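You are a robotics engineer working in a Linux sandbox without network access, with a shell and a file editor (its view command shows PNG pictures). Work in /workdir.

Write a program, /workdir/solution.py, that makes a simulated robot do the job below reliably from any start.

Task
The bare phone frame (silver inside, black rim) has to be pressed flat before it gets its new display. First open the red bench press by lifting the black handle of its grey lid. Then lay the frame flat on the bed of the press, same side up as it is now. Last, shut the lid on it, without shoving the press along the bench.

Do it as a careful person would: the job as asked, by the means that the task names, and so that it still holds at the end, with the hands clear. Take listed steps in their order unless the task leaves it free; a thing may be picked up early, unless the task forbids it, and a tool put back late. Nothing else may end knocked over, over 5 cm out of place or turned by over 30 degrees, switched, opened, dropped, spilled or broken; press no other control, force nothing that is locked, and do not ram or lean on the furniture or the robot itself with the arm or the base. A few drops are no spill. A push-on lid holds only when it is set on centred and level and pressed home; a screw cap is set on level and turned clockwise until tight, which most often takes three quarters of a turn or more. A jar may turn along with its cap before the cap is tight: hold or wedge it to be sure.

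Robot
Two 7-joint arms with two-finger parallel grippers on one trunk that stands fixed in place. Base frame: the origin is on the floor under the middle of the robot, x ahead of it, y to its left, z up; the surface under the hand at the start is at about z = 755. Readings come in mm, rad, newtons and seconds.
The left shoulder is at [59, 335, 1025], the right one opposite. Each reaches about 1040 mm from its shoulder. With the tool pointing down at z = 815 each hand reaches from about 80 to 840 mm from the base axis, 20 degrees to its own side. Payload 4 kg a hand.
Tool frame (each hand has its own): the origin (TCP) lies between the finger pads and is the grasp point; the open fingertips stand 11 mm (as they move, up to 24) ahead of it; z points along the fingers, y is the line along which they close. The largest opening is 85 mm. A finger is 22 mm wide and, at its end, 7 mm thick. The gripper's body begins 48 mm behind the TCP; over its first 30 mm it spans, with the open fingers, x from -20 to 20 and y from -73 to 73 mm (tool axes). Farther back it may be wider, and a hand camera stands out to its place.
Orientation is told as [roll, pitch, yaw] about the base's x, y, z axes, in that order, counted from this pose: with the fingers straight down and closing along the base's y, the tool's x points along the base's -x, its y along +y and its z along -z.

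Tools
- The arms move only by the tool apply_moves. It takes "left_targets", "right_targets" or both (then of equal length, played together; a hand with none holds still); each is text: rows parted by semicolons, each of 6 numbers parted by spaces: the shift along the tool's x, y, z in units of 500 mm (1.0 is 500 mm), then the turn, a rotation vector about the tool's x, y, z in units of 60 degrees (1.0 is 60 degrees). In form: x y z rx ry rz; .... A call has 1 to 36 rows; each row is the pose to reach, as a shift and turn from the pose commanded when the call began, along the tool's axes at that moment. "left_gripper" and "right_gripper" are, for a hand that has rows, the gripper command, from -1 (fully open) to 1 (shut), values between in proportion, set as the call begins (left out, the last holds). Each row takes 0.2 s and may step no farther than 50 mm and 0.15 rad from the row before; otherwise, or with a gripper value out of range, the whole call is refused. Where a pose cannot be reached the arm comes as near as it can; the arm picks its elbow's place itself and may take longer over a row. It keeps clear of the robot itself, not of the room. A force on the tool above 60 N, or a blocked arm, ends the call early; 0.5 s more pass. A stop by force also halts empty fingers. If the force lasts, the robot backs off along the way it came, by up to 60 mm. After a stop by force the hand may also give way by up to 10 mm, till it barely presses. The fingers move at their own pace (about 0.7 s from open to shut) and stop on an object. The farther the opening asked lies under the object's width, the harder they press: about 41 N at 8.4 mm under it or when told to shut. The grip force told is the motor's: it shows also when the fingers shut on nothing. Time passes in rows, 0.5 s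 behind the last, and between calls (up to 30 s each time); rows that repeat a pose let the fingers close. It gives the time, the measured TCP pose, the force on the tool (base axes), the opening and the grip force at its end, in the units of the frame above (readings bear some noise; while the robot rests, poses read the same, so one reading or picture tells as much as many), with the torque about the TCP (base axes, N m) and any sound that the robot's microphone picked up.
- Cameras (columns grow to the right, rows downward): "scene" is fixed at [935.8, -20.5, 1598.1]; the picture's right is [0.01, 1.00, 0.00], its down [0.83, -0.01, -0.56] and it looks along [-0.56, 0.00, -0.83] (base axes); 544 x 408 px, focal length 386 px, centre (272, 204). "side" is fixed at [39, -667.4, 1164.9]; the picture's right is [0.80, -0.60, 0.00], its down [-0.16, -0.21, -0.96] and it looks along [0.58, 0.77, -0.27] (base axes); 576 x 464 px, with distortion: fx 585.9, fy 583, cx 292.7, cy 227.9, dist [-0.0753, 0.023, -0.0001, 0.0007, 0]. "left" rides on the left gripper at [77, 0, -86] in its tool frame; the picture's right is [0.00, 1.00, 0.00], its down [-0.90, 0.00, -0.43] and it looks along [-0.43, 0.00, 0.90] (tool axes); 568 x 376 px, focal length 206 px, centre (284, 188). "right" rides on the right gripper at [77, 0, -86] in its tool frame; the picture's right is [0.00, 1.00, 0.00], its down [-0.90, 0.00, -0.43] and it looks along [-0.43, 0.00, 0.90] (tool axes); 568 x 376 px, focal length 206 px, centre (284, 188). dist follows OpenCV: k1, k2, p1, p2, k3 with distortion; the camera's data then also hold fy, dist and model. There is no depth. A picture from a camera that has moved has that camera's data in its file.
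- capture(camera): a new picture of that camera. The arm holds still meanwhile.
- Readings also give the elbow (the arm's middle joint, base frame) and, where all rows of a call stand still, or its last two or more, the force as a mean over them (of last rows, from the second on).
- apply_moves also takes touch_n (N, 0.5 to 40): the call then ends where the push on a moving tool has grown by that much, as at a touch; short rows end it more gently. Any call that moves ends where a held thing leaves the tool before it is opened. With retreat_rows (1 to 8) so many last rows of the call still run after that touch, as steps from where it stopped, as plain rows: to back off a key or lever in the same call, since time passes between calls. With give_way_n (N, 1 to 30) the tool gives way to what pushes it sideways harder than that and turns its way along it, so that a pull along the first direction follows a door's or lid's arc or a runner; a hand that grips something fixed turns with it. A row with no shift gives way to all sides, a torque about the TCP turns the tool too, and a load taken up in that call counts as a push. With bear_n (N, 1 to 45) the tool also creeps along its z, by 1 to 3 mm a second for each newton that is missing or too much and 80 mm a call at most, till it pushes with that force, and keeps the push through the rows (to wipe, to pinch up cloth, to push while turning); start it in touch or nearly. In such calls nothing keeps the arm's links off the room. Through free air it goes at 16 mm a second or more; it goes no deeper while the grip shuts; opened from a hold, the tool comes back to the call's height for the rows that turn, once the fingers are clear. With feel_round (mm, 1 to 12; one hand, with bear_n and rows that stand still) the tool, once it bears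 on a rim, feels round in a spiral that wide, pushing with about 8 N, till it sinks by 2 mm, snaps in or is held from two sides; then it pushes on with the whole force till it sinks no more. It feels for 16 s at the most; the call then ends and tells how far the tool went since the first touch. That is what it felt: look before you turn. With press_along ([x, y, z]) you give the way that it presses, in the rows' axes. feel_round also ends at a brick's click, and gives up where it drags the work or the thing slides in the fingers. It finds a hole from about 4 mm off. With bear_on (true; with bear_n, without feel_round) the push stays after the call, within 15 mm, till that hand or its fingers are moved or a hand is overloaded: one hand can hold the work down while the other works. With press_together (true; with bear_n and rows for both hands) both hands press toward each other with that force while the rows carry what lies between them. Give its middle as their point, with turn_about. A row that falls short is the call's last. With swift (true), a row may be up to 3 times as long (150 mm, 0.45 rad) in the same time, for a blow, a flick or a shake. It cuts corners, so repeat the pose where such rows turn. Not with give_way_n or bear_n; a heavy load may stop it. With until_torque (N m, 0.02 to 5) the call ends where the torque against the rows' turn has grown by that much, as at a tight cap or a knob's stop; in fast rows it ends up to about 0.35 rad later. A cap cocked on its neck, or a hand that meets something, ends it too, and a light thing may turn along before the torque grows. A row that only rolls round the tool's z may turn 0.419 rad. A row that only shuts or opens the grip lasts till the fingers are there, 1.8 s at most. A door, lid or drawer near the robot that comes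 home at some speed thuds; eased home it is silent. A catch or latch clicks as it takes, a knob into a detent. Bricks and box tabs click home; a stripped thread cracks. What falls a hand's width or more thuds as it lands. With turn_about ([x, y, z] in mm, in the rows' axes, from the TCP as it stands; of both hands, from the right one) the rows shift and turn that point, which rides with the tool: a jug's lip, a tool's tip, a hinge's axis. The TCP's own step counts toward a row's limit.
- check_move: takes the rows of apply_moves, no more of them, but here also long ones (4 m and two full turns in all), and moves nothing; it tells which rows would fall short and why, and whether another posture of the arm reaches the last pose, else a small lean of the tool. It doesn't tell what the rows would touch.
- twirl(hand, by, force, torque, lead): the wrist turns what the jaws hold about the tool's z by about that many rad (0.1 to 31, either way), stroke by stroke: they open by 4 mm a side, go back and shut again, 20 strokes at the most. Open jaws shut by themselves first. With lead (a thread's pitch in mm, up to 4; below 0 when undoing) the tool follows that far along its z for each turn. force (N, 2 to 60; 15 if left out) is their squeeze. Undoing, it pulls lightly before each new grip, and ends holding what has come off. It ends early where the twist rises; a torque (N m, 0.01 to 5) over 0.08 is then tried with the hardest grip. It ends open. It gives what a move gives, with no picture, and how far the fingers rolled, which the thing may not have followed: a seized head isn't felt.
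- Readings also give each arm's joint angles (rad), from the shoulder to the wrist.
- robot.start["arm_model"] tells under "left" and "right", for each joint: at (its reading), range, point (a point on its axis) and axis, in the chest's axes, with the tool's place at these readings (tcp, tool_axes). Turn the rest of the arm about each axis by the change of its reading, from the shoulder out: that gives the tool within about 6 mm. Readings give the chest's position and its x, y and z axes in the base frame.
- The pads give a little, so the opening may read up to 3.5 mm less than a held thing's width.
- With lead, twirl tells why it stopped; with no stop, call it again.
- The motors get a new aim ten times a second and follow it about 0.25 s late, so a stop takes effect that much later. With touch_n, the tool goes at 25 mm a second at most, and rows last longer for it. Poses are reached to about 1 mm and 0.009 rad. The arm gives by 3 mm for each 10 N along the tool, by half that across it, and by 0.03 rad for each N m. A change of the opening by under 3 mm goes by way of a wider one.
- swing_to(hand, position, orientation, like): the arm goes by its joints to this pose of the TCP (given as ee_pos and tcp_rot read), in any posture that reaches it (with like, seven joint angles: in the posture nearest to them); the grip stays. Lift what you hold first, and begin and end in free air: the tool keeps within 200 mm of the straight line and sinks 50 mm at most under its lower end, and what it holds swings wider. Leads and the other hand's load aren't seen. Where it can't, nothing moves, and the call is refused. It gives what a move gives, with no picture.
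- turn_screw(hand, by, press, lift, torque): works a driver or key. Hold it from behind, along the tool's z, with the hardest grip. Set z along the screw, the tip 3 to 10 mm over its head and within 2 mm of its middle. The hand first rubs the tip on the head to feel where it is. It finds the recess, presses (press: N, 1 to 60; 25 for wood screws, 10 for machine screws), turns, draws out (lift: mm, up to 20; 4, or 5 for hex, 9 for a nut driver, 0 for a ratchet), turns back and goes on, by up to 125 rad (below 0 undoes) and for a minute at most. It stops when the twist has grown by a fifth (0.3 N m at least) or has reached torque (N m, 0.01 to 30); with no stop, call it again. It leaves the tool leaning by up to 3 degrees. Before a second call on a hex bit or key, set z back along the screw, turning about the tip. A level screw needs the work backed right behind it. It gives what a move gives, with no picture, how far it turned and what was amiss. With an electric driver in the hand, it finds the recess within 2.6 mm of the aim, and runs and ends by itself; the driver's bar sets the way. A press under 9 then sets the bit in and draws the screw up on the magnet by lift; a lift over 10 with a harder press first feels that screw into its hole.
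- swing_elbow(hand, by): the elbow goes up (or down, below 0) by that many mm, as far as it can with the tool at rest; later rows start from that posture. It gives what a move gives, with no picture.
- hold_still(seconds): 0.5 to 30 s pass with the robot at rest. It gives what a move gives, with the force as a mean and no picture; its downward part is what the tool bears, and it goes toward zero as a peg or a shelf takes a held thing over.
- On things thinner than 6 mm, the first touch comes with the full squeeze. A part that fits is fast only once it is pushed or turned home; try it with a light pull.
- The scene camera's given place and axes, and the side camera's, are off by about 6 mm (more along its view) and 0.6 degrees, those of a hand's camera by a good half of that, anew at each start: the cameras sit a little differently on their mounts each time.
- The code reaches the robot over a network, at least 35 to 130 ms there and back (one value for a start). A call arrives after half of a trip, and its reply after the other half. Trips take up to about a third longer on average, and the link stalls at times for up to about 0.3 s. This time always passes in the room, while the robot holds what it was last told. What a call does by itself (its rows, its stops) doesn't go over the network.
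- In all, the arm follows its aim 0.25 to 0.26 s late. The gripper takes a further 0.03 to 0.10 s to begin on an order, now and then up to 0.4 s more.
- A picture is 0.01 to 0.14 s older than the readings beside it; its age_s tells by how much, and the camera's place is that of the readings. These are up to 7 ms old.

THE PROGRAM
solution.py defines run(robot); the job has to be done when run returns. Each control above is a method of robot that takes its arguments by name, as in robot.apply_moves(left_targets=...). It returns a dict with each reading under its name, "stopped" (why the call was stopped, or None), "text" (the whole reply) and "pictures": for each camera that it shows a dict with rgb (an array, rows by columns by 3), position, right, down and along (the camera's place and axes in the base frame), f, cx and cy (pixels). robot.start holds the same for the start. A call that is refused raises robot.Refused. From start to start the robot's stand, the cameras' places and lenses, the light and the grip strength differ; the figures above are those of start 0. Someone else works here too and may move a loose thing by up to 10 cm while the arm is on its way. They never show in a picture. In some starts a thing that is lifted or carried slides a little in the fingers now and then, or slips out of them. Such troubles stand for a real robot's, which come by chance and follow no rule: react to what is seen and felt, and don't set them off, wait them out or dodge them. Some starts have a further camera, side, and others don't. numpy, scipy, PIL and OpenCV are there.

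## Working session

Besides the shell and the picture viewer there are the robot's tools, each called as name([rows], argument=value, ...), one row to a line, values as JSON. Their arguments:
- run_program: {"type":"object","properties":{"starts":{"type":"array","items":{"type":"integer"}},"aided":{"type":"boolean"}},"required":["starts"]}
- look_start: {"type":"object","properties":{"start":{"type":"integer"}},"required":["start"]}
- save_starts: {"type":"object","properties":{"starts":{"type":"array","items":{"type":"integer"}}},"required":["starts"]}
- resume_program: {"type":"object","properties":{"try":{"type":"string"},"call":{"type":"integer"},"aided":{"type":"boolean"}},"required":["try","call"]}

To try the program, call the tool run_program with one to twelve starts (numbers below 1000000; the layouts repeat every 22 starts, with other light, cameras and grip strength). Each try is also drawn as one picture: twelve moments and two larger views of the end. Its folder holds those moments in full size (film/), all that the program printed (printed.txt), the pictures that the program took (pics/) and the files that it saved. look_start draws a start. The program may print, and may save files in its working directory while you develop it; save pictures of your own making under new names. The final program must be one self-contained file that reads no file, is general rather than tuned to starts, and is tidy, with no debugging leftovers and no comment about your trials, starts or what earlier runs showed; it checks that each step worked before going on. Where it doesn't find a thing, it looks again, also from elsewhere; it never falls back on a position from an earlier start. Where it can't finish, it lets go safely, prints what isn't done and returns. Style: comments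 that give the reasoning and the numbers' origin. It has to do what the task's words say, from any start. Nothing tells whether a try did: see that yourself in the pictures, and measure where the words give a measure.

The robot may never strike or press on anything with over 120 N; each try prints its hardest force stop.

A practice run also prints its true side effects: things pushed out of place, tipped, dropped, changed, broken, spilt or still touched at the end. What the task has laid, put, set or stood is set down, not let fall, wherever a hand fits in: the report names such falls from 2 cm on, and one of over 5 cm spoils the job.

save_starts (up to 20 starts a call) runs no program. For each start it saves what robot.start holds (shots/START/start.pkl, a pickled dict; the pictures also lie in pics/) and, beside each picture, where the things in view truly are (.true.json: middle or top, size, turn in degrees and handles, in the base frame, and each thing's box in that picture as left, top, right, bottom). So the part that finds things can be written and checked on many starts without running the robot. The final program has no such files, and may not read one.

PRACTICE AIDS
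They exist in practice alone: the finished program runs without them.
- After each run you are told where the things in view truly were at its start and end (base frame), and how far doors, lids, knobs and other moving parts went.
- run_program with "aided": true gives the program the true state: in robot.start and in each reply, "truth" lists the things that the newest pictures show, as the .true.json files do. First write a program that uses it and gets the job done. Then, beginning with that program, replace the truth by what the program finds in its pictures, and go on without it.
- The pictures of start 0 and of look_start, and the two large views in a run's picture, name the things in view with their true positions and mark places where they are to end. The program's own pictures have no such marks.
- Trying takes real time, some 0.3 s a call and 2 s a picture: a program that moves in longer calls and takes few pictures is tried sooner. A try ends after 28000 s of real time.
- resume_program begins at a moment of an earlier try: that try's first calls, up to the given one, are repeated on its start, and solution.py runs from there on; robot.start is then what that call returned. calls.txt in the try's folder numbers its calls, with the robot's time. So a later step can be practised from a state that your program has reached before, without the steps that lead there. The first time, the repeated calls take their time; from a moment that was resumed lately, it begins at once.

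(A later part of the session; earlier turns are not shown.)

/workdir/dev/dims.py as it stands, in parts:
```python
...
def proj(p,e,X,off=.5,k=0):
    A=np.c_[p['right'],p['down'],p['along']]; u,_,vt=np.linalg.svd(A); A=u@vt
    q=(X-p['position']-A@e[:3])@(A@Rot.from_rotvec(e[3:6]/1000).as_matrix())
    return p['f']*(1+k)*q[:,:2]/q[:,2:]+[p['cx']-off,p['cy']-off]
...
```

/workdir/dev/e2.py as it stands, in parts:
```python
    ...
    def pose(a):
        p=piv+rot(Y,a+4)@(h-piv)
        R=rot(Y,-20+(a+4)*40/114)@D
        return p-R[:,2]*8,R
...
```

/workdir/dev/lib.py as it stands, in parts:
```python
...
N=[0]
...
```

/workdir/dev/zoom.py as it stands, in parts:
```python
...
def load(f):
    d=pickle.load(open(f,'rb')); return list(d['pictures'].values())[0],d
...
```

View /workdir/m1.png

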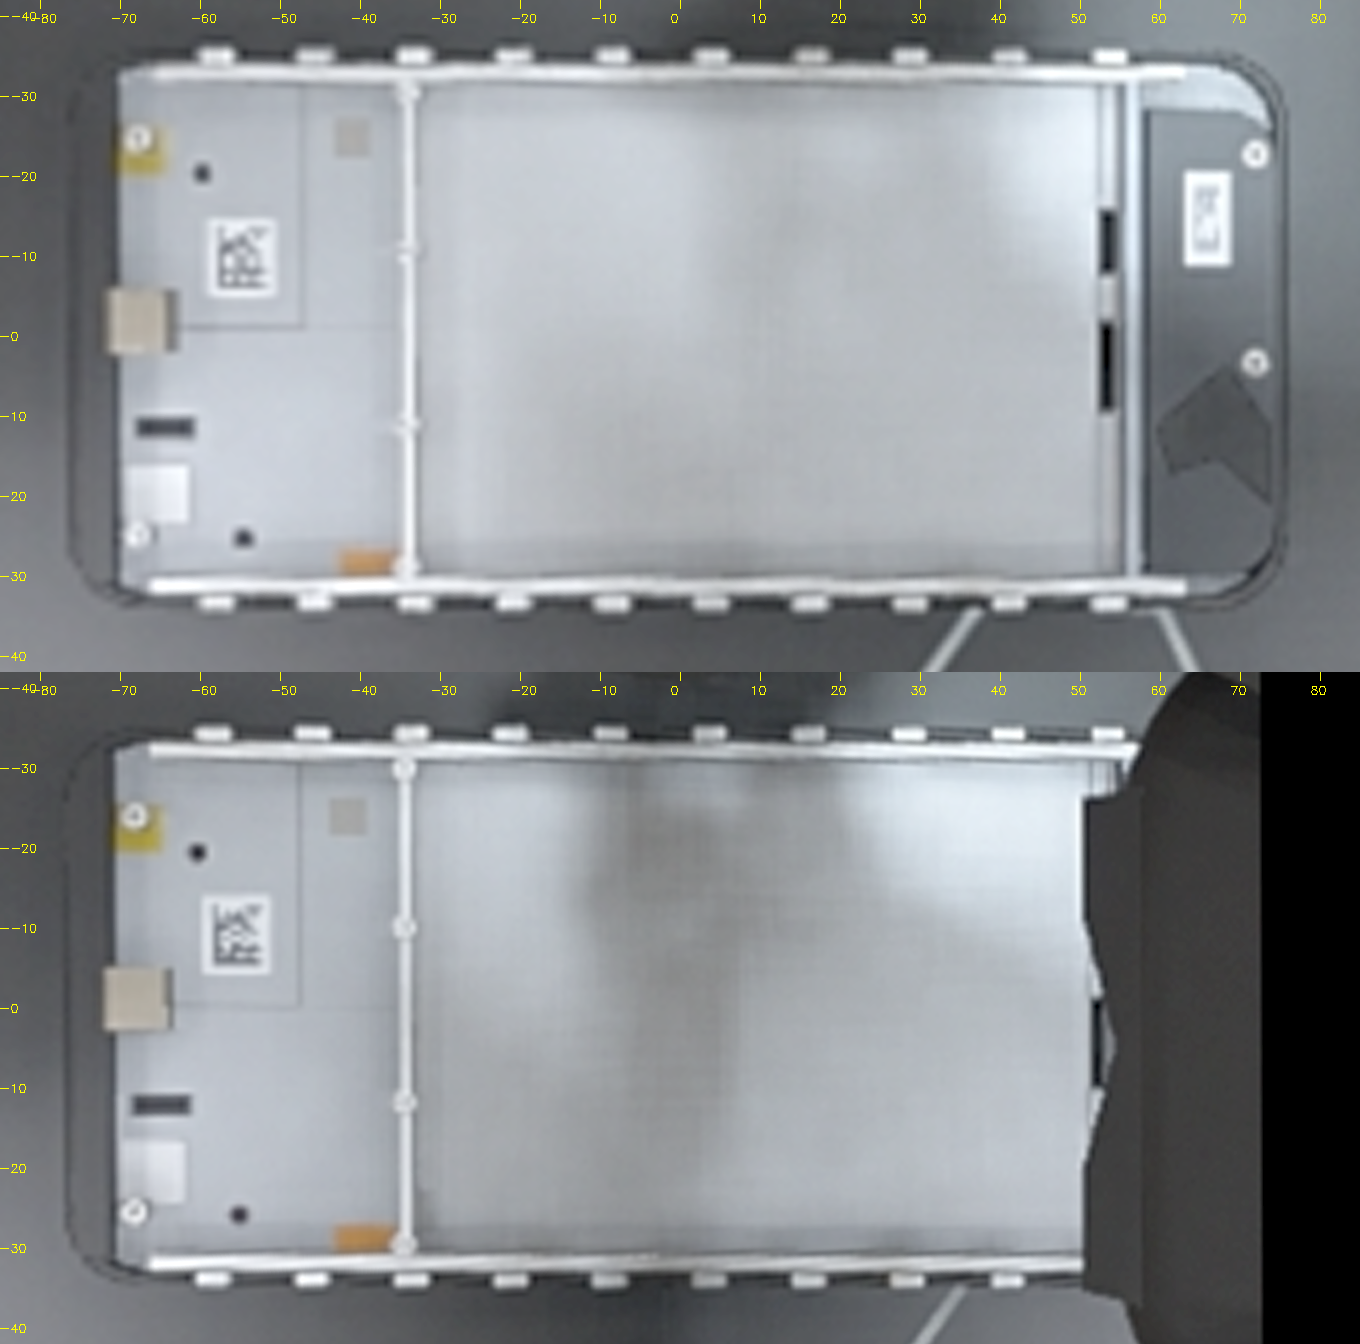

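```bash
cd /workdir; cat > dev/part1.py <<'E'
"""Open the bench press, lay the phone frame on its bed and shut the lid on it.

The left hand does the work. Things are found by matching models of their edges: roughly
in all cameras at once, then to about a millimetre in the hand's camera. Lengths are in mm,
angles in degrees and forces in N.
"""
from collections import namedtuple

import cv2
import numpy as np
from scipy.ndimage import map_coordinates
from scipy.optimize import least_squares
from scipy.spatial.transform import Rotation

X, Y, Z = np.eye(3)


class Trouble(Exception):
    """A step that cannot be finished; the text says why."""


# ------------------------------------------------------------------------------ geometry

class Pose:
    """A place and an orientation; a @ b is b, told in the axes of a."""

    def __init__(self, p=(0, 0, 0), R=np.eye(3)):
        self.p, self.R = np.array(p, float), R

    def __matmul__(self, other):
        return Pose(self.at(other.p), self.R @ other.R)

    def at(self, points):
        return np.asarray(points) @ self.R.T + self.p

    def inverse(self):
        return Pose(-self.p @ self.R, self.R.T)

    def moved(self, by):
        """The same orientation, shifted in the outer axes."""
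        return Pose(self.p + by, self.R)

    def levelled(self):
        return Pose(self.p) @ turn(Z, self.yaw)

    @property
    def yaw(self):
        return np.degrees(np.arctan2(self.R[1, 0], self.R[0, 0]))

    @property
    def tilt(self):
        return np.degrees(np.arccos(np.clip(self.R[2, 2], -1, 1)))

    @property
    def rotvec(self):
        return Rotation.from_matrix(self.R).as_rotvec(degrees=True)


def turn(axis, degrees=1.0):
    return Pose(R=Rotation.from_rotvec(np.multiply(axis, degrees), degrees=True).as_matrix())


def shift(x, y, z):
    return Pose((x, y, z))


def distance(a, b):
    return np.linalg.norm(a.p - b.p)


# -------------------------------------------------------------- the things and the gripper
# Sizes were measured in close pictures of the things themselves. No place is assumed.

BENCH_Z = 755           # from the robot's description; only a first guess for the search

# Axes of the press: origin in the middle of the hinge, x from the handle's side to the
# back, y along the hinge, z up. The lid turns about y.
HINGE_HEIGHT = 37       # over the bench
BED = shift(-53.5, 0, -18)                   # middle of the dark mat, which is 85 x 179
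HANDLE = shift(-82, 0, 37.5)                 # middle of its bar, with the lid level
HANDLE_RADIUS = 5
LID_EMPTY, LID_OPEN = -4.3, 110              # resting on the bare bed; at its back stop

# Axes of the phone frame: origin in the middle of its top, x towards its black end piece.
FRAME_LENGTH, FRAME_WIDTH, FRAME_HEIGHT = 154, 70, 6
PLATE_MIDDLE = -6       # the silver plate runs from x = -69.8 to 57.8

FINGER_WIDTH, FINGER_THICKNESS, FULL_OPENING = 22, 7, 85


def tips_ahead(opening):
    """How far the fingertips stand ahead of the TCP: 11 open, 24 shut, on 57.5 mm links."""
    return np.sqrt(57.5 ** 2 - (opening / 2 - 5.5) ** 2) - 33


# An edge model has a row for each sample: point (3), direction (3), channel, radius and
# whether it rides on the lid. Seen from above, the channel is higher left of the direction.
WHITE, RED, BRIGHT = 0, 1, 2


def edge(start, end, channel, z=0, spacing=8, radius=0, on_lid=False):
    start, end = np.append(start, z), np.append(end, z)
    length = np.linalg.norm(end - start)
    count = max(1, round(length / spacing))
    return np.array([[*(start + (end - start) * (k + 0.5) / count), *((end - start) / length),
                      channel, radius, on_lid] for k in range(count)])


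def outline(corners, channel, closed=True, **options):
    ends = corners[1:] + corners[:1] if closed else corners[1:]
    return np.vstack([edge(a, b, channel, **options) for a, b in zip(corners, ends)])


def box(x0, x1, y0, y1):
    return [(x0, y0), (x1, y0), (x1, y1), (x0, y1)]


def frame_details():
    """Rails with ten teeth each, the plate's ends, a cross rib, two slots and a label."""
    parts = [edge((-69.8, 28), (-69.8, 7), WHITE, spacing=4),
             edge((-69.8, -5), (-69.8, -28), WHITE, spacing=4),
             edge((57.8, -28), (57.8, 26), WHITE, spacing=6),
             edge((-34.6, 27), (-34.6, -25), WHITE), edge((-33, -25), (-33, 27), WHITE),
             edge((52.6, 8), (52.6, 15), WHITE, spacing=3),
             edge((52.6, -9), (52.6, 1), WHITE, spacing=3),
             outline(box(63.3, 69.1, 8.3, 20), WHITE, spacing=3)]
    for tooth in -57.7 + 12.4 * np.arange(10):
        for x, y in ((tooth, 34.9), (tooth - 6.2, 33)):
            parts += [edge((x - 1, -y), (x + 1, -y), WHITE), edge((x + 1, y), (x - 1, y), WHITE)]
    return np.vstack(parts)


FRAME_PLATE = outline(box(-69.8, 57.8, -33.5, 33.5), WHITE)
FRAME_DETAILS = frame_details()
PRESS_BASE = outline([(-15, 99.7), (-102.6, 99.7), (-102.6, -99.7), (-15, -99.7)], RED,
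                     closed=False, z=-21)
PRESS_MAT = outline(box(-96, -11, -89.6, 89.6)[::-1], RED, z=-18)
PRESS_LID = outline([(4, -86.4), (4, 86.4), (-95, 86.4), (-95, 63), (-23.3, 63), (-23.3, 46.7),
                     (-95, 46.7), (-95, -46.7), (-23.3, -46.7), (-23.3, -63), (-95, -63),
                     (-95, -86.4)], WHITE, z=5, on_lid=True)
PRESS_HANDLE = outline([(HANDLE.p[0], -28), (HANDLE.p[0], 28)], BRIGHT, z=HANDLE.p[2],
                       spacing=5, radius=HANDLE_RADIUS, on_lid=True)


def press_edges(lid):
    """What shows of the press from above with its lid at this angle."""
    return np.vstack([PRESS_BASE, PRESS_HANDLE] + [PRESS_LID] * int(lid < 40)
                     + [PRESS_MAT] * int(lid > 80))


def placed(edges, pose, lid=0):
    """The samples' points and directions in the base frame."""
    swung, on_lid = pose @ turn(Y, lid), edges[:, 8:] > 0
    return (np.where(on_lid, swung.at(edges[:, :3]), pose.at(edges[:, :3])),
            np.where(on_lid, edges[:, 3:6] @ swung.R.T, edges[:, 3:6] @ pose.R.T))


# -------------------------------------------------------------------------------- vision

class View:
    """One picture with its camera. For a hand's camera, also the hand's pose and opening."""

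    def __init__(self, picture, mount=Pose(), tool=None, opening=None):
        axes = np.column_stack([picture["right"], picture["down"], picture["along"]])
        self.told = Pose(picture["position"], Rotation.from_matrix(axes).as_matrix())
        self.mount, self.tool, self.opening = mount, tool, opening
        self.focal = np.array([picture["f"], picture.get("fy", picture["f"])])
        self.centre = np.array([picture["cx"], picture["cy"]]) - 0.5
        self.dist = picture.get("dist")
        self.cover = None       # the pose of a phone frame that hides what lies under it
        rgb = cv2.GaussianBlur(np.float32(picture["rgb"]), (0, 0), 0.7)
        red, green, white = rgb[..., 0], rgb[..., 1], rgb.min(axis=2)
        self.size = np.array(red.shape[::-1])
        # Plain values place an edge without bias; logarithms make contrast the same in any light.
        self.plain = [white, red - green, green]
        self.log = [np.log(white + 10), np.log((red + 10) / (green + 10)), np.log(green + 10)]

    def project(self, points, mount=None):
        """The points' pixels, and the pixels that one mm covers there."""
        local = (self.told @ (mount or self.mount)).inverse().at(points)
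        depth = np.maximum(local[..., 2], 1)
        x, y = np.clip(local[..., 0] / depth, -2, 2), np.clip(local[..., 1] / depth, -2, 2)
        if self.dist is not None:
            k1, k2, p1, p2, k3 = self.dist
            r2 = np.minimum(x * x + y * y, 1)
            gain = 1 + r2 * (k1 + r2 * (k2 + r2 * k3))
            x, y = (x * gain + 2 * p1 * x * y + p2 * (r2 + 2 * x * x),
                    y * gain + 2 * p2 * x * y + p1 * (r2 + 2 * y * y))
        return np.stack([x, y], axis=-1) * self.focal + self.centre, self.focal[0] / depth

    def shows(self, points):
        """Which points lie in the picture, not behind the gripper or the covering frame."""
        pixels = self.project(points)[0]
        seen = np.all((pixels > 3) & (pixels < self.size - 4), axis=1)

        def crossing(pose, axis, level):
            eye, ends = pose.inverse().at(self.told.p), pose.inverse().at(points)
            part = (level - eye[axis]) / (ends[:, axis] - eye[axis] + 1e-9)
            return (part > 0) & (part < 1), (eye + part[:, None] * (ends - eye)).T

        if self.tool is not None:
            for level in (-FINGER_WIDTH / 2, 0, FINGER_WIDTH / 2 + 3):
                between, (_, y, z) = crossing(self.tool, 0, level)
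                out, back = abs(y) - self.opening / 2, tips_ahead(self.opening) - z
                finger = (back > -2) & (out > -1.5) & (out < FINGER_THICKNESS + 4)
                links = (back > 33) & (out > 30 - back) & (out < 45)
                palm = (z < -40) & (abs(y) < 80)
                seen &= ~(between & (finger | links | palm))
        if self.cover is not None:
            between, (x, y, _) = crossing(self.cover, 2, 0)
            seen &= ~(between & (abs(x) < FRAME_LENGTH / 2 + 3) & (abs(y) < FRAME_WIDTH / 2 + 3))
        return seen

    def trace(self, edges, pose, lid):
        """Where the samples should show, and the way in which their channel should rise."""
        points, directions = placed(edges, pose, lid)
        pixels, scale = self.project(points)
        ahead = self.project(points + directions)[0] - pixels
        normals = ahead[:, ::-1] * [1, -1] / (np.linalg.norm(ahead, axis=1)[:, None] + 1e-9)
        return pixels + normals * (edges[:, 7] * scale)[:, None], normals, self.shows(points)

    @staticmethod
    def profiles(channels, edges, pixels, normals, offsets):
        """Each sample's channel, read across its edge."""
        spots = pixels[:, None] + normals[:, None] * np.asarray(offsets)[:, None]
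        values = [map_coordinates(channel, [spots[..., 1], spots[..., 0]], order=1, mode="nearest")
                  for channel in channels]
        return np.choose(edges[:, 6:7].astype(int), values)

    def contrast(self, edges, pose, lid=0):
        """For each sample that shows, the rise of its channel across it (0.1 is a tenth)."""
        pixels, normals, seen = self.trace(edges, pose, lid)
        low, high = self.profiles(self.log, edges, pixels, normals, [-1.25, 1.25]).T
        return np.where(seen, high - low, 0)

    def find(self, edges, pose, lid, reach):
        """The steepest rise within reach (pixels) of each sample: where, and whether it is one."""
        pixels, normals, seen = self.trace(edges, pose, lid)
        offsets = np.arange(-reach - 0.75, reach + 0.76, 0.25)
        values = self.profiles(self.plain, edges, pixels, normals, offsets)
        rises, offsets = values[:, 6:] - values[:, :-6], offsets[3:-3]
        best = np.argmax(rises * (1 - 0.4 * (offsets / reach) ** 2), axis=1)
        # A rise of 5 grey levels stands clear of the grain that is left after the blur.
        found = seen & (abs(offsets[best]) < reach) & (rises.max(axis=1) > 5)
        return pixels + normals * offsets[best][:, None], normals, found, seen


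def sweep(views, edges, heights, around, span, lid=0):
    """The level pose within span of a place at which the edges show best in all the views.

    Each view is laid out on the planes of the model, so that one pass of array shifts
    scores every place at once. Each sample counts up to a contrast of 0.4 and no more:
    a whole outline then beats a few strong edges.
    """
    cell, margin = 4, 36        # 36 cells hold the press, which reaches 143 mm from its origin
    count = 2 * round(span / cell) + 1
    steps = cell * (np.arange(count + 2 * margin) - count // 2 - margin)
    grid = np.stack(np.broadcast_arrays(around[0] + steps[:, None], around[1] + steps, 0), axis=-1)
    edges = edges[edges[:, 7] == 0][::2]
    points, directions = placed(edges, Pose(), lid)
    across = 4.5 * np.cross(Z, directions)
    layers = list(zip(edges[:, 6].astype(int), 10 * np.round(points[:, 2] / 10)))
    best_score, best = -np.inf, None
    for height in heights:
        plans = []
        for view in views:
            plans.append({})
            for channel, z in set(layers):
                pixels, scale = view.project(grid + (height + z) * Z)
                blur = max(0.3, 0.4 * cell * np.median(scale))
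                plans[-1][channel, z] = cv2.remap(
                    cv2.GaussianBlur(view.log[channel], (0, 0), blur), np.float32(pixels), None,
                    cv2.INTER_LINEAR, borderMode=cv2.BORDER_REPLICATE)
        for yaw in range(0, 360, 5):
            highs, lows = (np.round(turn(Z, yaw).at(points + side)[:, :2] / cell).astype(int) + margin
                           for side in (across, -across))
            total = 0
            for plan in plans:
                score = np.zeros((count, count), np.float32)
                for layer, (a, b), (c, d) in zip(layers, highs, lows):
                    score += np.clip(plan[layer][a:a + count, b:b + count]
                                     - plan[layer][c:c + count, d:d + count], -0.4, 0.4)
                # Cameras disagree by up to 10 mm. Squares let one clear view outweigh vague ones.
                slack = 5 if len(views) > 1 else 1
                total = total + np.maximum(cv2.dilate(score, np.ones((slack, slack))), 0) ** 2
            i, j = np.unravel_index(np.argmax(total), total.shape)
            if total[i, j] > best_score:
                best_score = total[i, j]
                best = Pose(grid[i + margin, j + margin] + height * Z) @ turn(Z, yaw)
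    return best


Fit = namedtuple("Fit", "pose lid mount quality")

# How far a fit may stray: shifts along and turns about the thing's own axes; 0 holds it.
LEVEL = (20, 20, 20, 0, 0, 10)
ON_ITS_PLANE = (20, 20, 0, 0, 0, 10)
ANY_WAY = (20, 20, 20, 5, 5, 10)
MOUNT_ERROR = (3, 3, 3, 0.35, 0.35, 0.35)    # from the robot's description


def fit(views, edges, pose, slack, lid=0, reaches=(6, 3, 2, 1.5), calibrate=False):
    """Draw the model onto the edges in the views, seeking them ever nearer.

    The lid's angle is fitted along where the model has a lid, and with calibrate so is the
    error of the camera's mount. The quality is the share of the samples in sight that lie on
    an edge; it is taken for both directions of edges, and the worse counts, because a model
    that has slid along its length still matches all its long edges.
    """
    slack = np.r_[slack, 5 * edges[:, 8].max(), np.multiply(MOUNT_ERROR, calibrate)]
    free, told_mount = slack > 0, views[0].mount

    def state(values):
        change = np.zeros(len(slack))
        change[free] = values * slack[free]
        return (pose @ Pose(change[:3]) @ turn(change[3:6]), lid + change[6],
                told_mount @ Pose(change[7:10]) @ turn(change[10:]))

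    def misses(values, targets):
        new_pose, new_lid, mount = state(values)
        points, result = placed(edges, new_pose, new_lid)[0], []
        for view, (spots, normals, found, _) in zip(views, targets):
            pixels, scale = view.project(points, mount)
            miss = np.sum((pixels - spots) * normals, axis=1) + edges[:, 7] * scale
            result.append(np.where(found, miss, 0))
        return np.array(result)

    values = np.zeros(free.sum())
    for reach in reaches:
        targets = [view.find(edges, *state(values)[:2], reach) for view in views]
        values = least_squares(lambda v: np.append(misses(v, targets), 0.3 * v), values,
                               loss="cauchy", f_scale=reach / 4).x
        for view in views:
            view.mount = state(values)[2]
    seen = np.array([target[3] for target in targets])
    hit = np.array([target[2] for target in targets]) & (abs(misses(values, targets)) < 0.8)
    lengthwise = abs(edges[:, 3]) > 0.5
    # Fewer than 8 samples in sight prove nothing.
    quality = min(hit[:, group].sum() / max(seen[:, group].sum(), 8)
                  for group in (lengthwise, ~lengthwise))
    return Fit(*state(values), quality)


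def fit_frame(views, guess, slack):
    """The plate alone looks the same from both ends; the details tell which way round it is."""
    plate = fit(views, FRAME_PLATE, guess, slack, reaches=(8, 5, 3)).pose
    twin = plate @ shift(2 * PLATE_MIDDLE, 0, 0) @ turn(Z, 180)
    return max((fit(views, FRAME_DETAILS, pose, slack, reaches=(3, 2, 1.5)) for pose in (plate, twin)),
               key=lambda result: result.quality)


def lid_angle(view, press):
    """The angle at which the handle's bar shows best as a dark stripe."""
    angles = np.arange(LID_EMPTY - 1, LID_OPEN + 3, 0.5)
    return angles[np.argmax([np.clip(view.contrast(PRESS_HANDLE, press, angle), -0.5, 0.5).sum()
                             for angle in angles])]
E
cat > dev/t_coarse.py <<'E'
import sys,pickle,json,glob,time; sys.path.insert(0,'dev')
from part1 import *
np.set_printoptions(suppress=True,precision=1,linewidth=200)
for s in map(int,sys.argv[1:]):
    d=pickle.load(open(f'shots/{s}/start.pkl','rb')); T={}
    for f in glob.glob(f'shots/{s}/pics/*.true.json'):
        for t in json.load(open(f))['things']: T[t['name']]=t
    V={k:View(p) for k,p in d['pictures'].items()}
    piv=np.array(T['press lid']['pivot']); fc=np.array(T['phone frame']['centre'])+[0,0,3]
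    out=[]
    for cams in (['scene','left','right'],['scene'],['left']):
        t=time.time(); vs=[V[c] for c in cams]
        p=sweep(vs,press_edges(-4),[792],(580,0),400,-4)
        f=sweep(vs,FRAME_PLATE,[761,780,799],(580,0),400)
        out.append('%s %d | %s %d'%((p.p-piv).round().astype(int),p.yaw,(f.at([-6,0,0])-fc+[0,6,0]).round().astype(int),f.yaw))
    print(s,' || '.join(out),round(time.time()-t,1),flush=True)
E
(python3 dev/t_coarse.py $(seq 0 19) > /tmp/a.txt &  python3 dev/t_coarse.py $(seq 20 39) > /tmp/b.txt; wait); cat /tmp/a.txt /tmp/b.txt
```

```text
0 [ 5 -2  0] 0 | [ 3 -8  1] -90 || [13  6  0] 0 | [  3   0 -18] 89 || [ 1 -2  0] 0 | [-1  0  1] 89 0.8
1 [-9 -4  0] 0 | [-11  -3   1] 89 || [-93  -4   0] 180 | [ -3 -11   1] 89 || [-5  4  0] 0 | [119 268 -37] -5 0.9
2 [-5 -6  0] 0 | [-7 -5  1] -90 || [-97   2   0] 180 | [-7 -5  1] 89 || [-1  2  0] 0 | [ 11 281 -18] 0 0.9
3 [-7 -2  0] 0 | [101 270 -37] 0 || [1 6 0] 0 | [-1 -4  1] -90 || [-3  2  0] 0 | [109 269 -37] 175 0.8
4 [-9  4  0] 0 | [-11   5   1] -90 || [-97  12   0] 180 | [-15   9 -18] 89 || [-1  4  0] 0 | [ 23 279 -37] 0 1.0
5 [-5 -6  0] 0 | [-7 -9  1] 89 || [-89  -6   0] 180 | [ 1 -9  1] 89 || [-1  2  0] 0 | [111 269 -37] 180 1.0
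6 [-11  -2   0] 0 | [-9  3  1] 89 || [-95   6   0] 180 | [ -9   3 -18] 89 || [-3  2  0] 0 | [ -3 285 -18] 0 1.4
7 [-5 -4  0] 0 | [-11  -3   1] -90 || [-97   0   0] 180 | [-7 -3  1] 89 || [-1  4  0] 0 | [111 270 -37] 175 1.0
8 [-9 -6  0] 0 | [-11  -8   1] -90 || [-93 -10   0] 180 | [ -3 -12   1] -90 || [-1  2  0] 0 | [ 27 286 -37] 0 1.0
9 [-11  -6   0] 0 | [-9 -8  1] 89 || [-103    2    0] 180 | [-13  -4   1] 89 || [-3 -2  0] 0 | [105 279 -37] -5 1.1
10 [-5 -8  0] 0 | [ -7 -10   1] -90 || [ 3 -4  0] 0 | [ -3  -6 -18] 89 || [3 0 0] 0 | [ -9 272   1] 0 0.9
11 [ -1 -10   0] 0 | [-3 -8  1] -90 || [  7 -18   0] 0 | [-11 -12 -37] 89 || [-1  2  0] 0 | [119 274 -37] 0 0.9
12 [-5  8  0] 0 | [ -7 -26   1] -90 || [-109  -24    0] 180 | [-31 -22 -18] -90 || [-1  8  0] 0 | [123 271 -37] 175 0.9
13 [-9 -2  0] 0 | [-3 -5  1] 89 || [-97   6   0] 180 | [-19   7 -18] 89 || [-5  2  0] 0 | [  9  15 -18] -90 0.9
14 [ 3 -4  0] 0 | [-7 -7  1] -90 || [-81  -8   0] 180 | [ 1 -7  1] 89 || [-1  0  0] 0 | [ 99 272 -37] -5 0.8
15 [-5 -6  0] 0 | [ -7 -12   1] 89 || [-1 -2  0] 0 | [-3 -4  1] 89 || [3 2 0] 0 | [115 270 -37] 0 0.9
16 [-1  4  0] 0 | [-3 -3  1] 89 || [-93  12   0] 180 | [-15   9 -18] 89 || [-5  0  0] 0 | [ -5 279   1] 0 0.9
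17 [ 7 -6  0] 0 | [ 5 -8  1] -90 || [-65   2   0] 180 | [ -3  -4 -18] 89 || [3 2 0] 0 | [139 271 -37] -5 1.0
18 [7 2 0] 0 | [-7  0  1] -90 || [-89  14   0] 180 | [-11   4 -18] 89 || [3 2 0] 0 | [103 275 -37] -5 1.0
19 [ 3 -2  0] 0 | [ 1 -4  1] 89 || [11  6  0] 0 | [  1   4 -18] 89 || [-1  2  0] 0 | [115 274 -37] 180 1.1
20 [-9 -2  0] 0 | [-7 -1  1] -90 || [-9  6  0] 0 | [-7 -1  1] 89 || [-1 -6  0] 0 | [107 269 -37] 0 0.9
21 [-9 -2  0] 0 | [-11   7   1] 89 || [-5  6  0] 0 | [-23   3 -18] 89 || [-1  2  0] 0 | [-7 15  1] 89 0.9
22 [-3 -2  0] 0 | [-1 -5  1] 89 || [ 5 -6  0] 0 | [  3 -13   1] 89 || [1 6 0] 0 | [ 97 278 -37] -5 0.9
23 [ 7 -8  0] 0 | [  9   5 -18] -90 || [-73  -8   0] 180 | [-11  -3 -37] 89 || [-1 -4  0] 0 | [ 15 275 -18] 0 0.9
24 [-9 -2  0] 0 | [-11   0   1] 89 || [-1  6  0] 0 | [ -3  16 -18] 89 || [-1  2  0] 0 | [ 91 270 -18] 0 1.1
25 [-3 -6  0] 0 | [ -1 -13   1] -90 || [ 5 -6  0] 0 | [ -5  -5 -18] 89 || [-7 -2  0] 0 | [109 268 -37] 175 1.0
26 [7 4 0] 0 | [1 1 1] 89 || [-77  12   0] 180 | [9 9 1] 89 || [7 4 0] 0 | [ 27 278 -37] 175 1.2
27 [-9 -6  0] 0 | [-3  8  1] -90 || [-97   6   0] 180 | [ -7  12 -18] 89 || [-1  2  0] 0 | [-37  26   1] 0 1.0
28 [-3 -6  0] 0 | [ -5 -13   1] -90 || [ 5 -6  0] 0 | [ 3 -9  1] 89 || [ 1 -2  0] 0 | [133 268 -37] 175 1.0
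29 [-13  -4   0] 0 | [-15   1   1] -90 || [-5  0  0] 0 | [-11 -11 -18] 89 || [-5  4  0] 0 | [ 99 266 -37] 175 1.1
30 [-5 -6  0] 0 | [-7 -1  1] -90 || [-97  -2   0] 180 | [-3 -5  1] 89 || [-1  2  0] 0 | [ 23 285 -37] 0 0.8
31 [ -3 -10   0] 0 | [-5 -9  1] -90 || [-87 -10   0] 180 | [ -5 -13   1] -90 || [-3 -2  0] 0 | [ 89 269 -18] 0 1.0
32 [-5  0  0] 0 | [  5   1 -18] 89 || [3 0 0] 0 | [ 1 -7  1] 89 || [3 8 0] 0 | [ 27 291 -37] 0 1.0
33 [ 3 -2  0] 0 | [-7 -1  1] 89 || [-85  -6   0] 180 | [ -3  -5 -18] 89 || [3 6 0] 0 | [1 7 1] 89 0.9
34 [7 0 0] 0 | [-3  1  1] 89 || [-73  -8   0] 180 | [  9 -11   1] 89 || [-1  8  0] 0 | [171 271 -37] 180 0.9
35 [-5 -6  0] 0 | [-3 -8  1] -90 || [-5 -2  0] 0 | [-11  -4 -18] -90 || [-1 -2  0] 0 | [123 274 -37] 0 0.9
36 [-1 -4  0] 0 | [-11   1   1] -90 || [-97  -4   0] 180 | [-11  -3 -18] 89 || [-5  4  0] 0 | [-33 279   1] 0 0.9
37 [-5 -6  0] 0 | [-3 -9  1] 89 || [-1  2  0] 0 | [-3 -1  1] 89 || [3 2 0] 0 | [ 13 -17 -18] -90 0.9
38 [-1 -8  0] 0 | [-3 -6  1] 89 || [-85 -12   0] 180 | [ -3 -18   1] -90 || [-1 -4  0] 0 | [127 267 -37] 175 1.1
39 [-1 -2  0] 0 | [ -7 -13   1] 89 || [-93  -2   0] 180 | [-3 -5  1] 89 || [7 6 0] 0 | [ -5 277   1] 0 0.9
```

```bash
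cd /workdir; ls; ls dev; cat dev/part1.py
```

```text
crop.py
dev
m1.png
m2.png
m3.png
mont.py
pics
runs
shots
solution.py
start0
summ.py
cal.py
cal2.py
cal3.py
dims.py
e1.py
e2.py
lib.py
mp.py
ortho.py
part1.py
t_coarse.py
zoom.py
"""Open the bench press, lay the phone frame on its bed and shut the lid on it.

The left hand does the work. Things are found by matching models of their edges: roughly
in all cameras at once, then to about a millimetre in the hand's camera. Lengths are in mm,
angles in degrees and forces in N.
"""
from collections import namedtuple

import cv2
import numpy as np
from scipy.ndimage import map_coordinates
from scipy.optimize import least_squares
from scipy.spatial.transform import Rotation

X, Y, Z = np.eye(3)


class Trouble(Exception):
    """A step that cannot be finished; the text says why."""


# ------------------------------------------------------------------------------ geometry

class Pose:
    """A place and an orientation; a @ b is b, told in the axes of a."""

    def __init__(self, p=(0, 0, 0), R=np.eye(3)):
        self.p, self.R = np.array(p, float), R

    def __matmul__(self, other):
        return Pose(self.at(other.p), self.R @ other.R)

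    def at(self, points):
        return np.asarray(points) @ self.R.T + self.p

    def inverse(self):
        return Pose(-self.p @ self.R, self.R.T)

    def moved(self, by):
        """The same orientation, shifted in the outer axes."""
        return Pose(self.p + by, self.R)

    def levelled(self):
        return Pose(self.p) @ turn(Z, self.yaw)

    @property
    def yaw(self):
        return np.degrees(np.arctan2(self.R[1, 0], self.R[0, 0]))

    @property
    def tilt(self):
        return np.degrees(np.arccos(np.clip(self.R[2, 2], -1, 1)))

    @property
    def rotvec(self):
        return Rotation.from_matrix(self.R).as_rotvec(degrees=True)


def turn(axis, degrees=1.0):
    return Pose(R=Rotation.from_rotvec(np.multiply(axis, degrees), degrees=True).as_matrix())


def shift(x, y, z):
    return Pose((x, y, z))


def distance(a, b):
    return np.linalg.norm(a.p - b.p)


# -------------------------------------------------------------- the things and the gripper
# Sizes were measured in close pictures of the things themselves. No place is assumed.

BENCH_Z = 755           # from the robot's description; only a first guess for the search

# Axes of the press: origin in the middle of the hinge, x from the handle's side to the
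# back, y along the hinge, z up. The lid turns about y.
HINGE_HEIGHT = 37       # over the bench
BED = shift(-53.5, 0, -18)                   # middle of the dark mat, which is 85 x 179
HANDLE = shift(-82, 0, 37.5)                 # middle of its bar, with the lid level
HANDLE_RADIUS = 5
LID_EMPTY, LID_OPEN = -4.3, 110              # resting on the bare bed; at its back stop

# Axes of the phone frame: origin in the middle of its top, x towards its black end piece.
FRAME_LENGTH, FRAME_WIDTH, FRAME_HEIGHT = 154, 70, 6
PLATE_MIDDLE = -6       # the silver plate runs from x = -69.8 to 57.8

FINGER_WIDTH, FINGER_THICKNESS, FULL_OPENING = 22, 7, 85


def tips_ahead(opening):
    """How far the fingertips stand ahead of the TCP: 11 open, 24 shut, on 57.5 mm links."""
    return np.sqrt(57.5 ** 2 - (opening / 2 - 5.5) ** 2) - 33


# An edge model has a row for each sample: point (3), direction (3), channel, radius and
# whether it rides on the lid. Seen from above, the channel is higher left of the direction.
WHITE, RED, BRIGHT = 0, 1, 2


def edge(start, end, channel, z=0, spacing=8, radius=0, on_lid=False):
    start, end = np.append(start, z), np.append(end, z)
    length = np.linalg.norm(end - start)
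    count = max(1, round(length / spacing))
    return np.array([[*(start + (end - start) * (k + 0.5) / count), *((end - start) / length),
                      channel, radius, on_lid] for k in range(count)])


def outline(corners, channel, closed=True, **options):
    ends = corners[1:] + corners[:1] if closed else corners[1:]
    return np.vstack([edge(a, b, channel, **options) for a, b in zip(corners, ends)])


def box(x0, x1, y0, y1):
    return [(x0, y0), (x1, y0), (x1, y1), (x0, y1)]


def frame_details():
    """Rails with ten teeth each, the plate's ends, a cross rib, two slots and a label."""
    parts = [edge((-69.8, 28), (-69.8, 7), WHITE, spacing=4),
             edge((-69.8, -5), (-69.8, -28), WHITE, spacing=4),
             edge((57.8, -28), (57.8, 26), WHITE, spacing=6),
             edge((-34.6, 27), (-34.6, -25), WHITE), edge((-33, -25), (-33, 27), WHITE),
             edge((52.6, 8), (52.6, 15), WHITE, spacing=3),
             edge((52.6, -9), (52.6, 1), WHITE, spacing=3),
             outline(box(63.3, 69.1, 8.3, 20), WHITE, spacing=3)]
    for tooth in -57.7 + 12.4 * np.arange(10):
        for x, y in ((tooth, 34.9), (tooth - 6.2, 33)):
            parts += [edge((x - 1, -y), (x + 1, -y), WHITE), edge((x + 1, y), (x - 1, y), WHITE)]
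    return np.vstack(parts)


FRAME_PLATE = outline(box(-69.8, 57.8, -33.5, 33.5), WHITE)
FRAME_DETAILS = frame_details()
PRESS_BASE = outline([(-15, 99.7), (-102.6, 99.7), (-102.6, -99.7), (-15, -99.7)], RED,
                     closed=False, z=-21)
PRESS_MAT = outline(box(-96, -11, -89.6, 89.6)[::-1], RED, z=-18)
PRESS_LID = outline([(4, -86.4), (4, 86.4), (-95, 86.4), (-95, 63), (-23.3, 63), (-23.3, 46.7),
                     (-95, 46.7), (-95, -46.7), (-23.3, -46.7), (-23.3, -63), (-95, -63),
                     (-95, -86.4)], WHITE, z=5, on_lid=True)
PRESS_HANDLE = outline([(HANDLE.p[0], -28), (HANDLE.p[0], 28)], BRIGHT, z=HANDLE.p[2],
                       spacing=5, radius=HANDLE_RADIUS, on_lid=True)


def press_edges(lid):
    """What shows of the press from above with its lid at this angle."""
    return np.vstack([PRESS_BASE, PRESS_HANDLE] + [PRESS_LID] * int(lid < 40)
                     + [PRESS_MAT] * int(lid > 80))


def placed(edges, pose, lid=0):
    """The samples' points and directions in the base frame."""
    swung, on_lid = pose @ turn(Y, lid), edges[:, 8:] > 0
    return (np.where(on_lid, swung.at(edges[:, :3]), pose.at(edges[:, :3])),
            np.where(on_lid, edges[:, 3:6] @ swung.R.T, edges[:, 3:6] @ pose.R.T))


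# -------------------------------------------------------------------------------- vision

class View:
    """One picture with its camera. For a hand's camera, also the hand's pose and opening."""

    def __init__(self, picture, mount=Pose(), tool=None, opening=None):
        axes = np.column_stack([picture["right"], picture["down"], picture["along"]])
        self.told = Pose(picture["position"], Rotation.from_matrix(axes).as_matrix())
        self.mount, self.tool, self.opening = mount, tool, opening
        self.focal = np.array([picture["f"], picture.get("fy", picture["f"])])
        self.centre = np.array([picture["cx"], picture["cy"]]) - 0.5
        self.dist = picture.get("dist")
        self.cover = None       # the pose of a phone frame that hides what lies under it
        rgb = cv2.GaussianBlur(np.float32(picture["rgb"]), (0, 0), 0.7)
        red, green, white = rgb[..., 0], rgb[..., 1], rgb.min(axis=2)
        self.size = np.array(red.shape[::-1])
        # Plain values place an edge without bias; logarithms make contrast the same in any light.
        self.plain = [white, red - green, green]
        self.log = [np.log(white + 10), np.log((red + 10) / (green + 10)), np.log(green + 10)]

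    def project(self, points, mount=None):
        """The points' pixels, and the pixels that one mm covers there."""
        local = (self.told @ (mount or self.mount)).inverse().at(points)
        depth = np.maximum(local[..., 2], 1)
        x, y = np.clip(local[..., 0] / depth, -2, 2), np.clip(local[..., 1] / depth, -2, 2)
        if self.dist is not None:
            k1, k2, p1, p2, k3 = self.dist
            r2 = np.minimum(x * x + y * y, 1)
            gain = 1 + r2 * (k1 + r2 * (k2 + r2 * k3))
            x, y = (x * gain + 2 * p1 * x * y + p2 * (r2 + 2 * x * x),
                    y * gain + 2 * p2 * x * y + p1 * (r2 + 2 * y * y))
        return np.stack([x, y], axis=-1) * self.focal + self.centre, self.focal[0] / depth

    def shows(self, points):
        """Which points lie in the picture, not behind the gripper or the covering frame."""
        pixels = self.project(points)[0]
        seen = np.all((pixels > 3) & (pixels < self.size - 4), axis=1)

        def crossing(pose, axis, level):
            eye, ends = pose.inverse().at(self.told.p), pose.inverse().at(points)
            part = (level - eye[axis]) / (ends[:, axis] - eye[axis] + 1e-9)
            return (part > 0) & (part < 1), (eye + part[:, None] * (ends - eye)).T

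        if self.tool is not None:
            for level in (-FINGER_WIDTH / 2, 0, FINGER_WIDTH / 2 + 3):
                between, (_, y, z) = crossing(self.tool, 0, level)
                out, back = abs(y) - self.opening / 2, tips_ahead(self.opening) - z
                finger = (back > -2) & (out > -1.5) & (out < FINGER_THICKNESS + 4)
                links = (back > 33) & (out > 30 - back) & (out < 45)
                palm = (z < -40) & (abs(y) < 80)
                seen &= ~(between & (finger | links | palm))
        if self.cover is not None:
            between, (x, y, _) = crossing(self.cover, 2, 0)
            seen &= ~(between & (abs(x) < FRAME_LENGTH / 2 + 3) & (abs(y) < FRAME_WIDTH / 2 + 3))
        return seen

    def trace(self, edges, pose, lid):
        """Where the samples should show, and the way in which their channel should rise."""
        points, directions = placed(edges, pose, lid)
        pixels, scale = self.project(points)
        ahead = self.project(points + directions)[0] - pixels
        normals = ahead[:, ::-1] * [1, -1] / (np.linalg.norm(ahead, axis=1)[:, None] + 1e-9)
        return pixels + normals * (edges[:, 7] * scale)[:, None], normals, self.shows(points)

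    @staticmethod
    def profiles(channels, edges, pixels, normals, offsets):
        """Each sample's channel, read across its edge."""
        spots = pixels[:, None] + normals[:, None] * np.asarray(offsets)[:, None]
        values = [map_coordinates(channel, [spots[..., 1], spots[..., 0]], order=1, mode="nearest")
                  for channel in channels]
        return np.choose(edges[:, 6:7].astype(int), values)

    def contrast(self, edges, pose, lid=0):
        """For each sample that shows, the rise of its channel across it (0.1 is a tenth)."""
        pixels, normals, seen = self.trace(edges, pose, lid)
        low, high = self.profiles(self.log, edges, pixels, normals, [-1.25, 1.25]).T
        return np.where(seen, high - low, 0)

    def find(self, edges, pose, lid, reach):
        """The steepest rise within reach (pixels) of each sample: where, and whether it is one."""
        pixels, normals, seen = self.trace(edges, pose, lid)
        offsets = np.arange(-reach - 0.75, reach + 0.76, 0.25)
        values = self.profiles(self.plain, edges, pixels, normals, offsets)
        rises, offsets = values[:, 6:] - values[:, :-6], offsets[3:-3]
        best = np.argmax(rises * (1 - 0.4 * (offsets / reach) ** 2), axis=1)
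        # A rise of 5 grey levels stands clear of the grain that is left after the blur.
        found = seen & (abs(offsets[best]) < reach) & (rises.max(axis=1) > 5)
        return pixels + normals * offsets[best][:, None], normals, found, seen


def sweep(views, edges, heights, around, span, lid=0):
    """The level pose within span of a place at which the edges show best in all the views.

    Each view is laid out on the planes of the model, so that one pass of array shifts
    scores every place at once. Each sample counts up to a contrast of 0.4 and no more:
    a whole outline then beats a few strong edges.
    """
    cell, margin = 4, 36        # 36 cells hold the press, which reaches 143 mm from its origin
    count = 2 * round(span / cell) + 1
    steps = cell * (np.arange(count + 2 * margin) - count // 2 - margin)
    grid = np.stack(np.broadcast_arrays(around[0] + steps[:, None], around[1] + steps, 0), axis=-1)
    edges = edges[edges[:, 7] == 0][::2]
    points, directions = placed(edges, Pose(), lid)
    across = 4.5 * np.cross(Z, directions)
    layers = list(zip(edges[:, 6].astype(int), 10 * np.round(points[:, 2] / 10)))
    best_score, best = -np.inf, None
    for height in heights:
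        plans = []
        for view in views:
            plans.append({})
            for channel, z in set(layers):
                pixels, scale = view.project(grid + (height + z) * Z)
                blur = max(0.3, 0.4 * cell * np.median(scale))
                plans[-1][channel, z] = cv2.remap(
                    cv2.GaussianBlur(view.log[channel], (0, 0), blur), np.float32(pixels), None,
                    cv2.INTER_LINEAR, borderMode=cv2.BORDER_REPLICATE)
        for yaw in range(0, 360, 5):
            highs, lows = (np.round(turn(Z, yaw).at(points + side)[:, :2] / cell).astype(int) + margin
                           for side in (across, -across))
            total = 0
            for plan in plans:
                score = np.zeros((count, count), np.float32)
                for layer, (a, b), (c, d) in zip(layers, highs, lows):
                    score += np.clip(plan[layer][a:a + count, b:b + count]
                                     - plan[layer][c:c + count, d:d + count], -0.4, 0.4)
                # Cameras disagree by up to 10 mm. Squares let one clear view outweigh vague ones.
                slack = 5 if len(views) > 1 else 1
                total = total + np.maximum(cv2.dilate(score, np.ones((slack, slack))), 0) ** 2
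            i, j = np.unravel_index(np.argmax(total), total.shape)
            if total[i, j] > best_score:
                best_score = total[i, j]
                best = Pose(grid[i + margin, j + margin] + height * Z) @ turn(Z, yaw)
    return best


Fit = namedtuple("Fit", "pose lid mount quality")

# How far a fit may stray: shifts along and turns about the thing's own axes; 0 holds it.
LEVEL = (20, 20, 20, 0, 0, 10)
ON_ITS_PLANE = (20, 20, 0, 0, 0, 10)
ANY_WAY = (20, 20, 20, 5, 5, 10)
MOUNT_ERROR = (3, 3, 3, 0.35, 0.35, 0.35)    # from the robot's description


def fit(views, edges, pose, slack, lid=0, reaches=(6, 3, 2, 1.5), calibrate=False):
    """Draw the model onto the edges in the views, seeking them ever nearer.

    The lid's angle is fitted along where the model has a lid, and with calibrate so is the
    error of the camera's mount. The quality is the share of the samples in sight that lie on
    an edge; it is taken for both directions of edges, and the worse counts, because a model
    that has slid along its length still matches all its long edges.
    """
    slack = np.r_[slack, 5 * edges[:, 8].max(), np.multiply(MOUNT_ERROR, calibrate)]
    free, told_mount = slack > 0, views[0].mount

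    def state(values):
        change = np.zeros(len(slack))
        change[free] = values * slack[free]
        return (pose @ Pose(change[:3]) @ turn(change[3:6]), lid + change[6],
                told_mount @ Pose(change[7:10]) @ turn(change[10:]))

    def misses(values, targets):
        new_pose, new_lid, mount = state(values)
        points, result = placed(edges, new_pose, new_lid)[0], []
        for view, (spots, normals, found, _) in zip(views, targets):
            pixels, scale = view.project(points, mount)
            miss = np.sum((pixels - spots) * normals, axis=1) + edges[:, 7] * scale
            result.append(np.where(found, miss, 0))
        return np.array(result)

    values = np.zeros(free.sum())
    for reach in reaches:
        targets = [view.find(edges, *state(values)[:2], reach) for view in views]
        values = least_squares(lambda v: np.append(misses(v, targets), 0.3 * v), values,
                               loss="cauchy", f_scale=reach / 4).x
        for view in views:
            view.mount = state(values)[2]
    seen = np.array([target[3] for target in targets])
    hit = np.array([target[2] for target in targets]) & (abs(misses(values, targets)) < 0.8)
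    lengthwise = abs(edges[:, 3]) > 0.5
    # Fewer than 8 samples in sight prove nothing.
    quality = min(hit[:, group].sum() / max(seen[:, group].sum(), 8)
                  for group in (lengthwise, ~lengthwise))
    return Fit(*state(values), quality)


def fit_frame(views, guess, slack):
    """The plate alone looks the same from both ends; the details tell which way round it is."""
    plate = fit(views, FRAME_PLATE, guess, slack, reaches=(8, 5, 3)).pose
    twin = plate @ shift(2 * PLATE_MIDDLE, 0, 0) @ turn(Z, 180)
    return max((fit(views, FRAME_DETAILS, pose, slack, reaches=(3, 2, 1.5)) for pose in (plate, twin)),
               key=lambda result: result.quality)


def lid_angle(view, press):
    """The angle at which the handle's bar shows best as a dark stripe."""
    angles = np.arange(LID_EMPTY - 1, LID_OPEN + 3, 0.5)
    return angles[np.argmax([np.clip(view.contrast(PRESS_HANDLE, press, angle), -0.5, 0.5).sum()
                             for angle in angles])]
```

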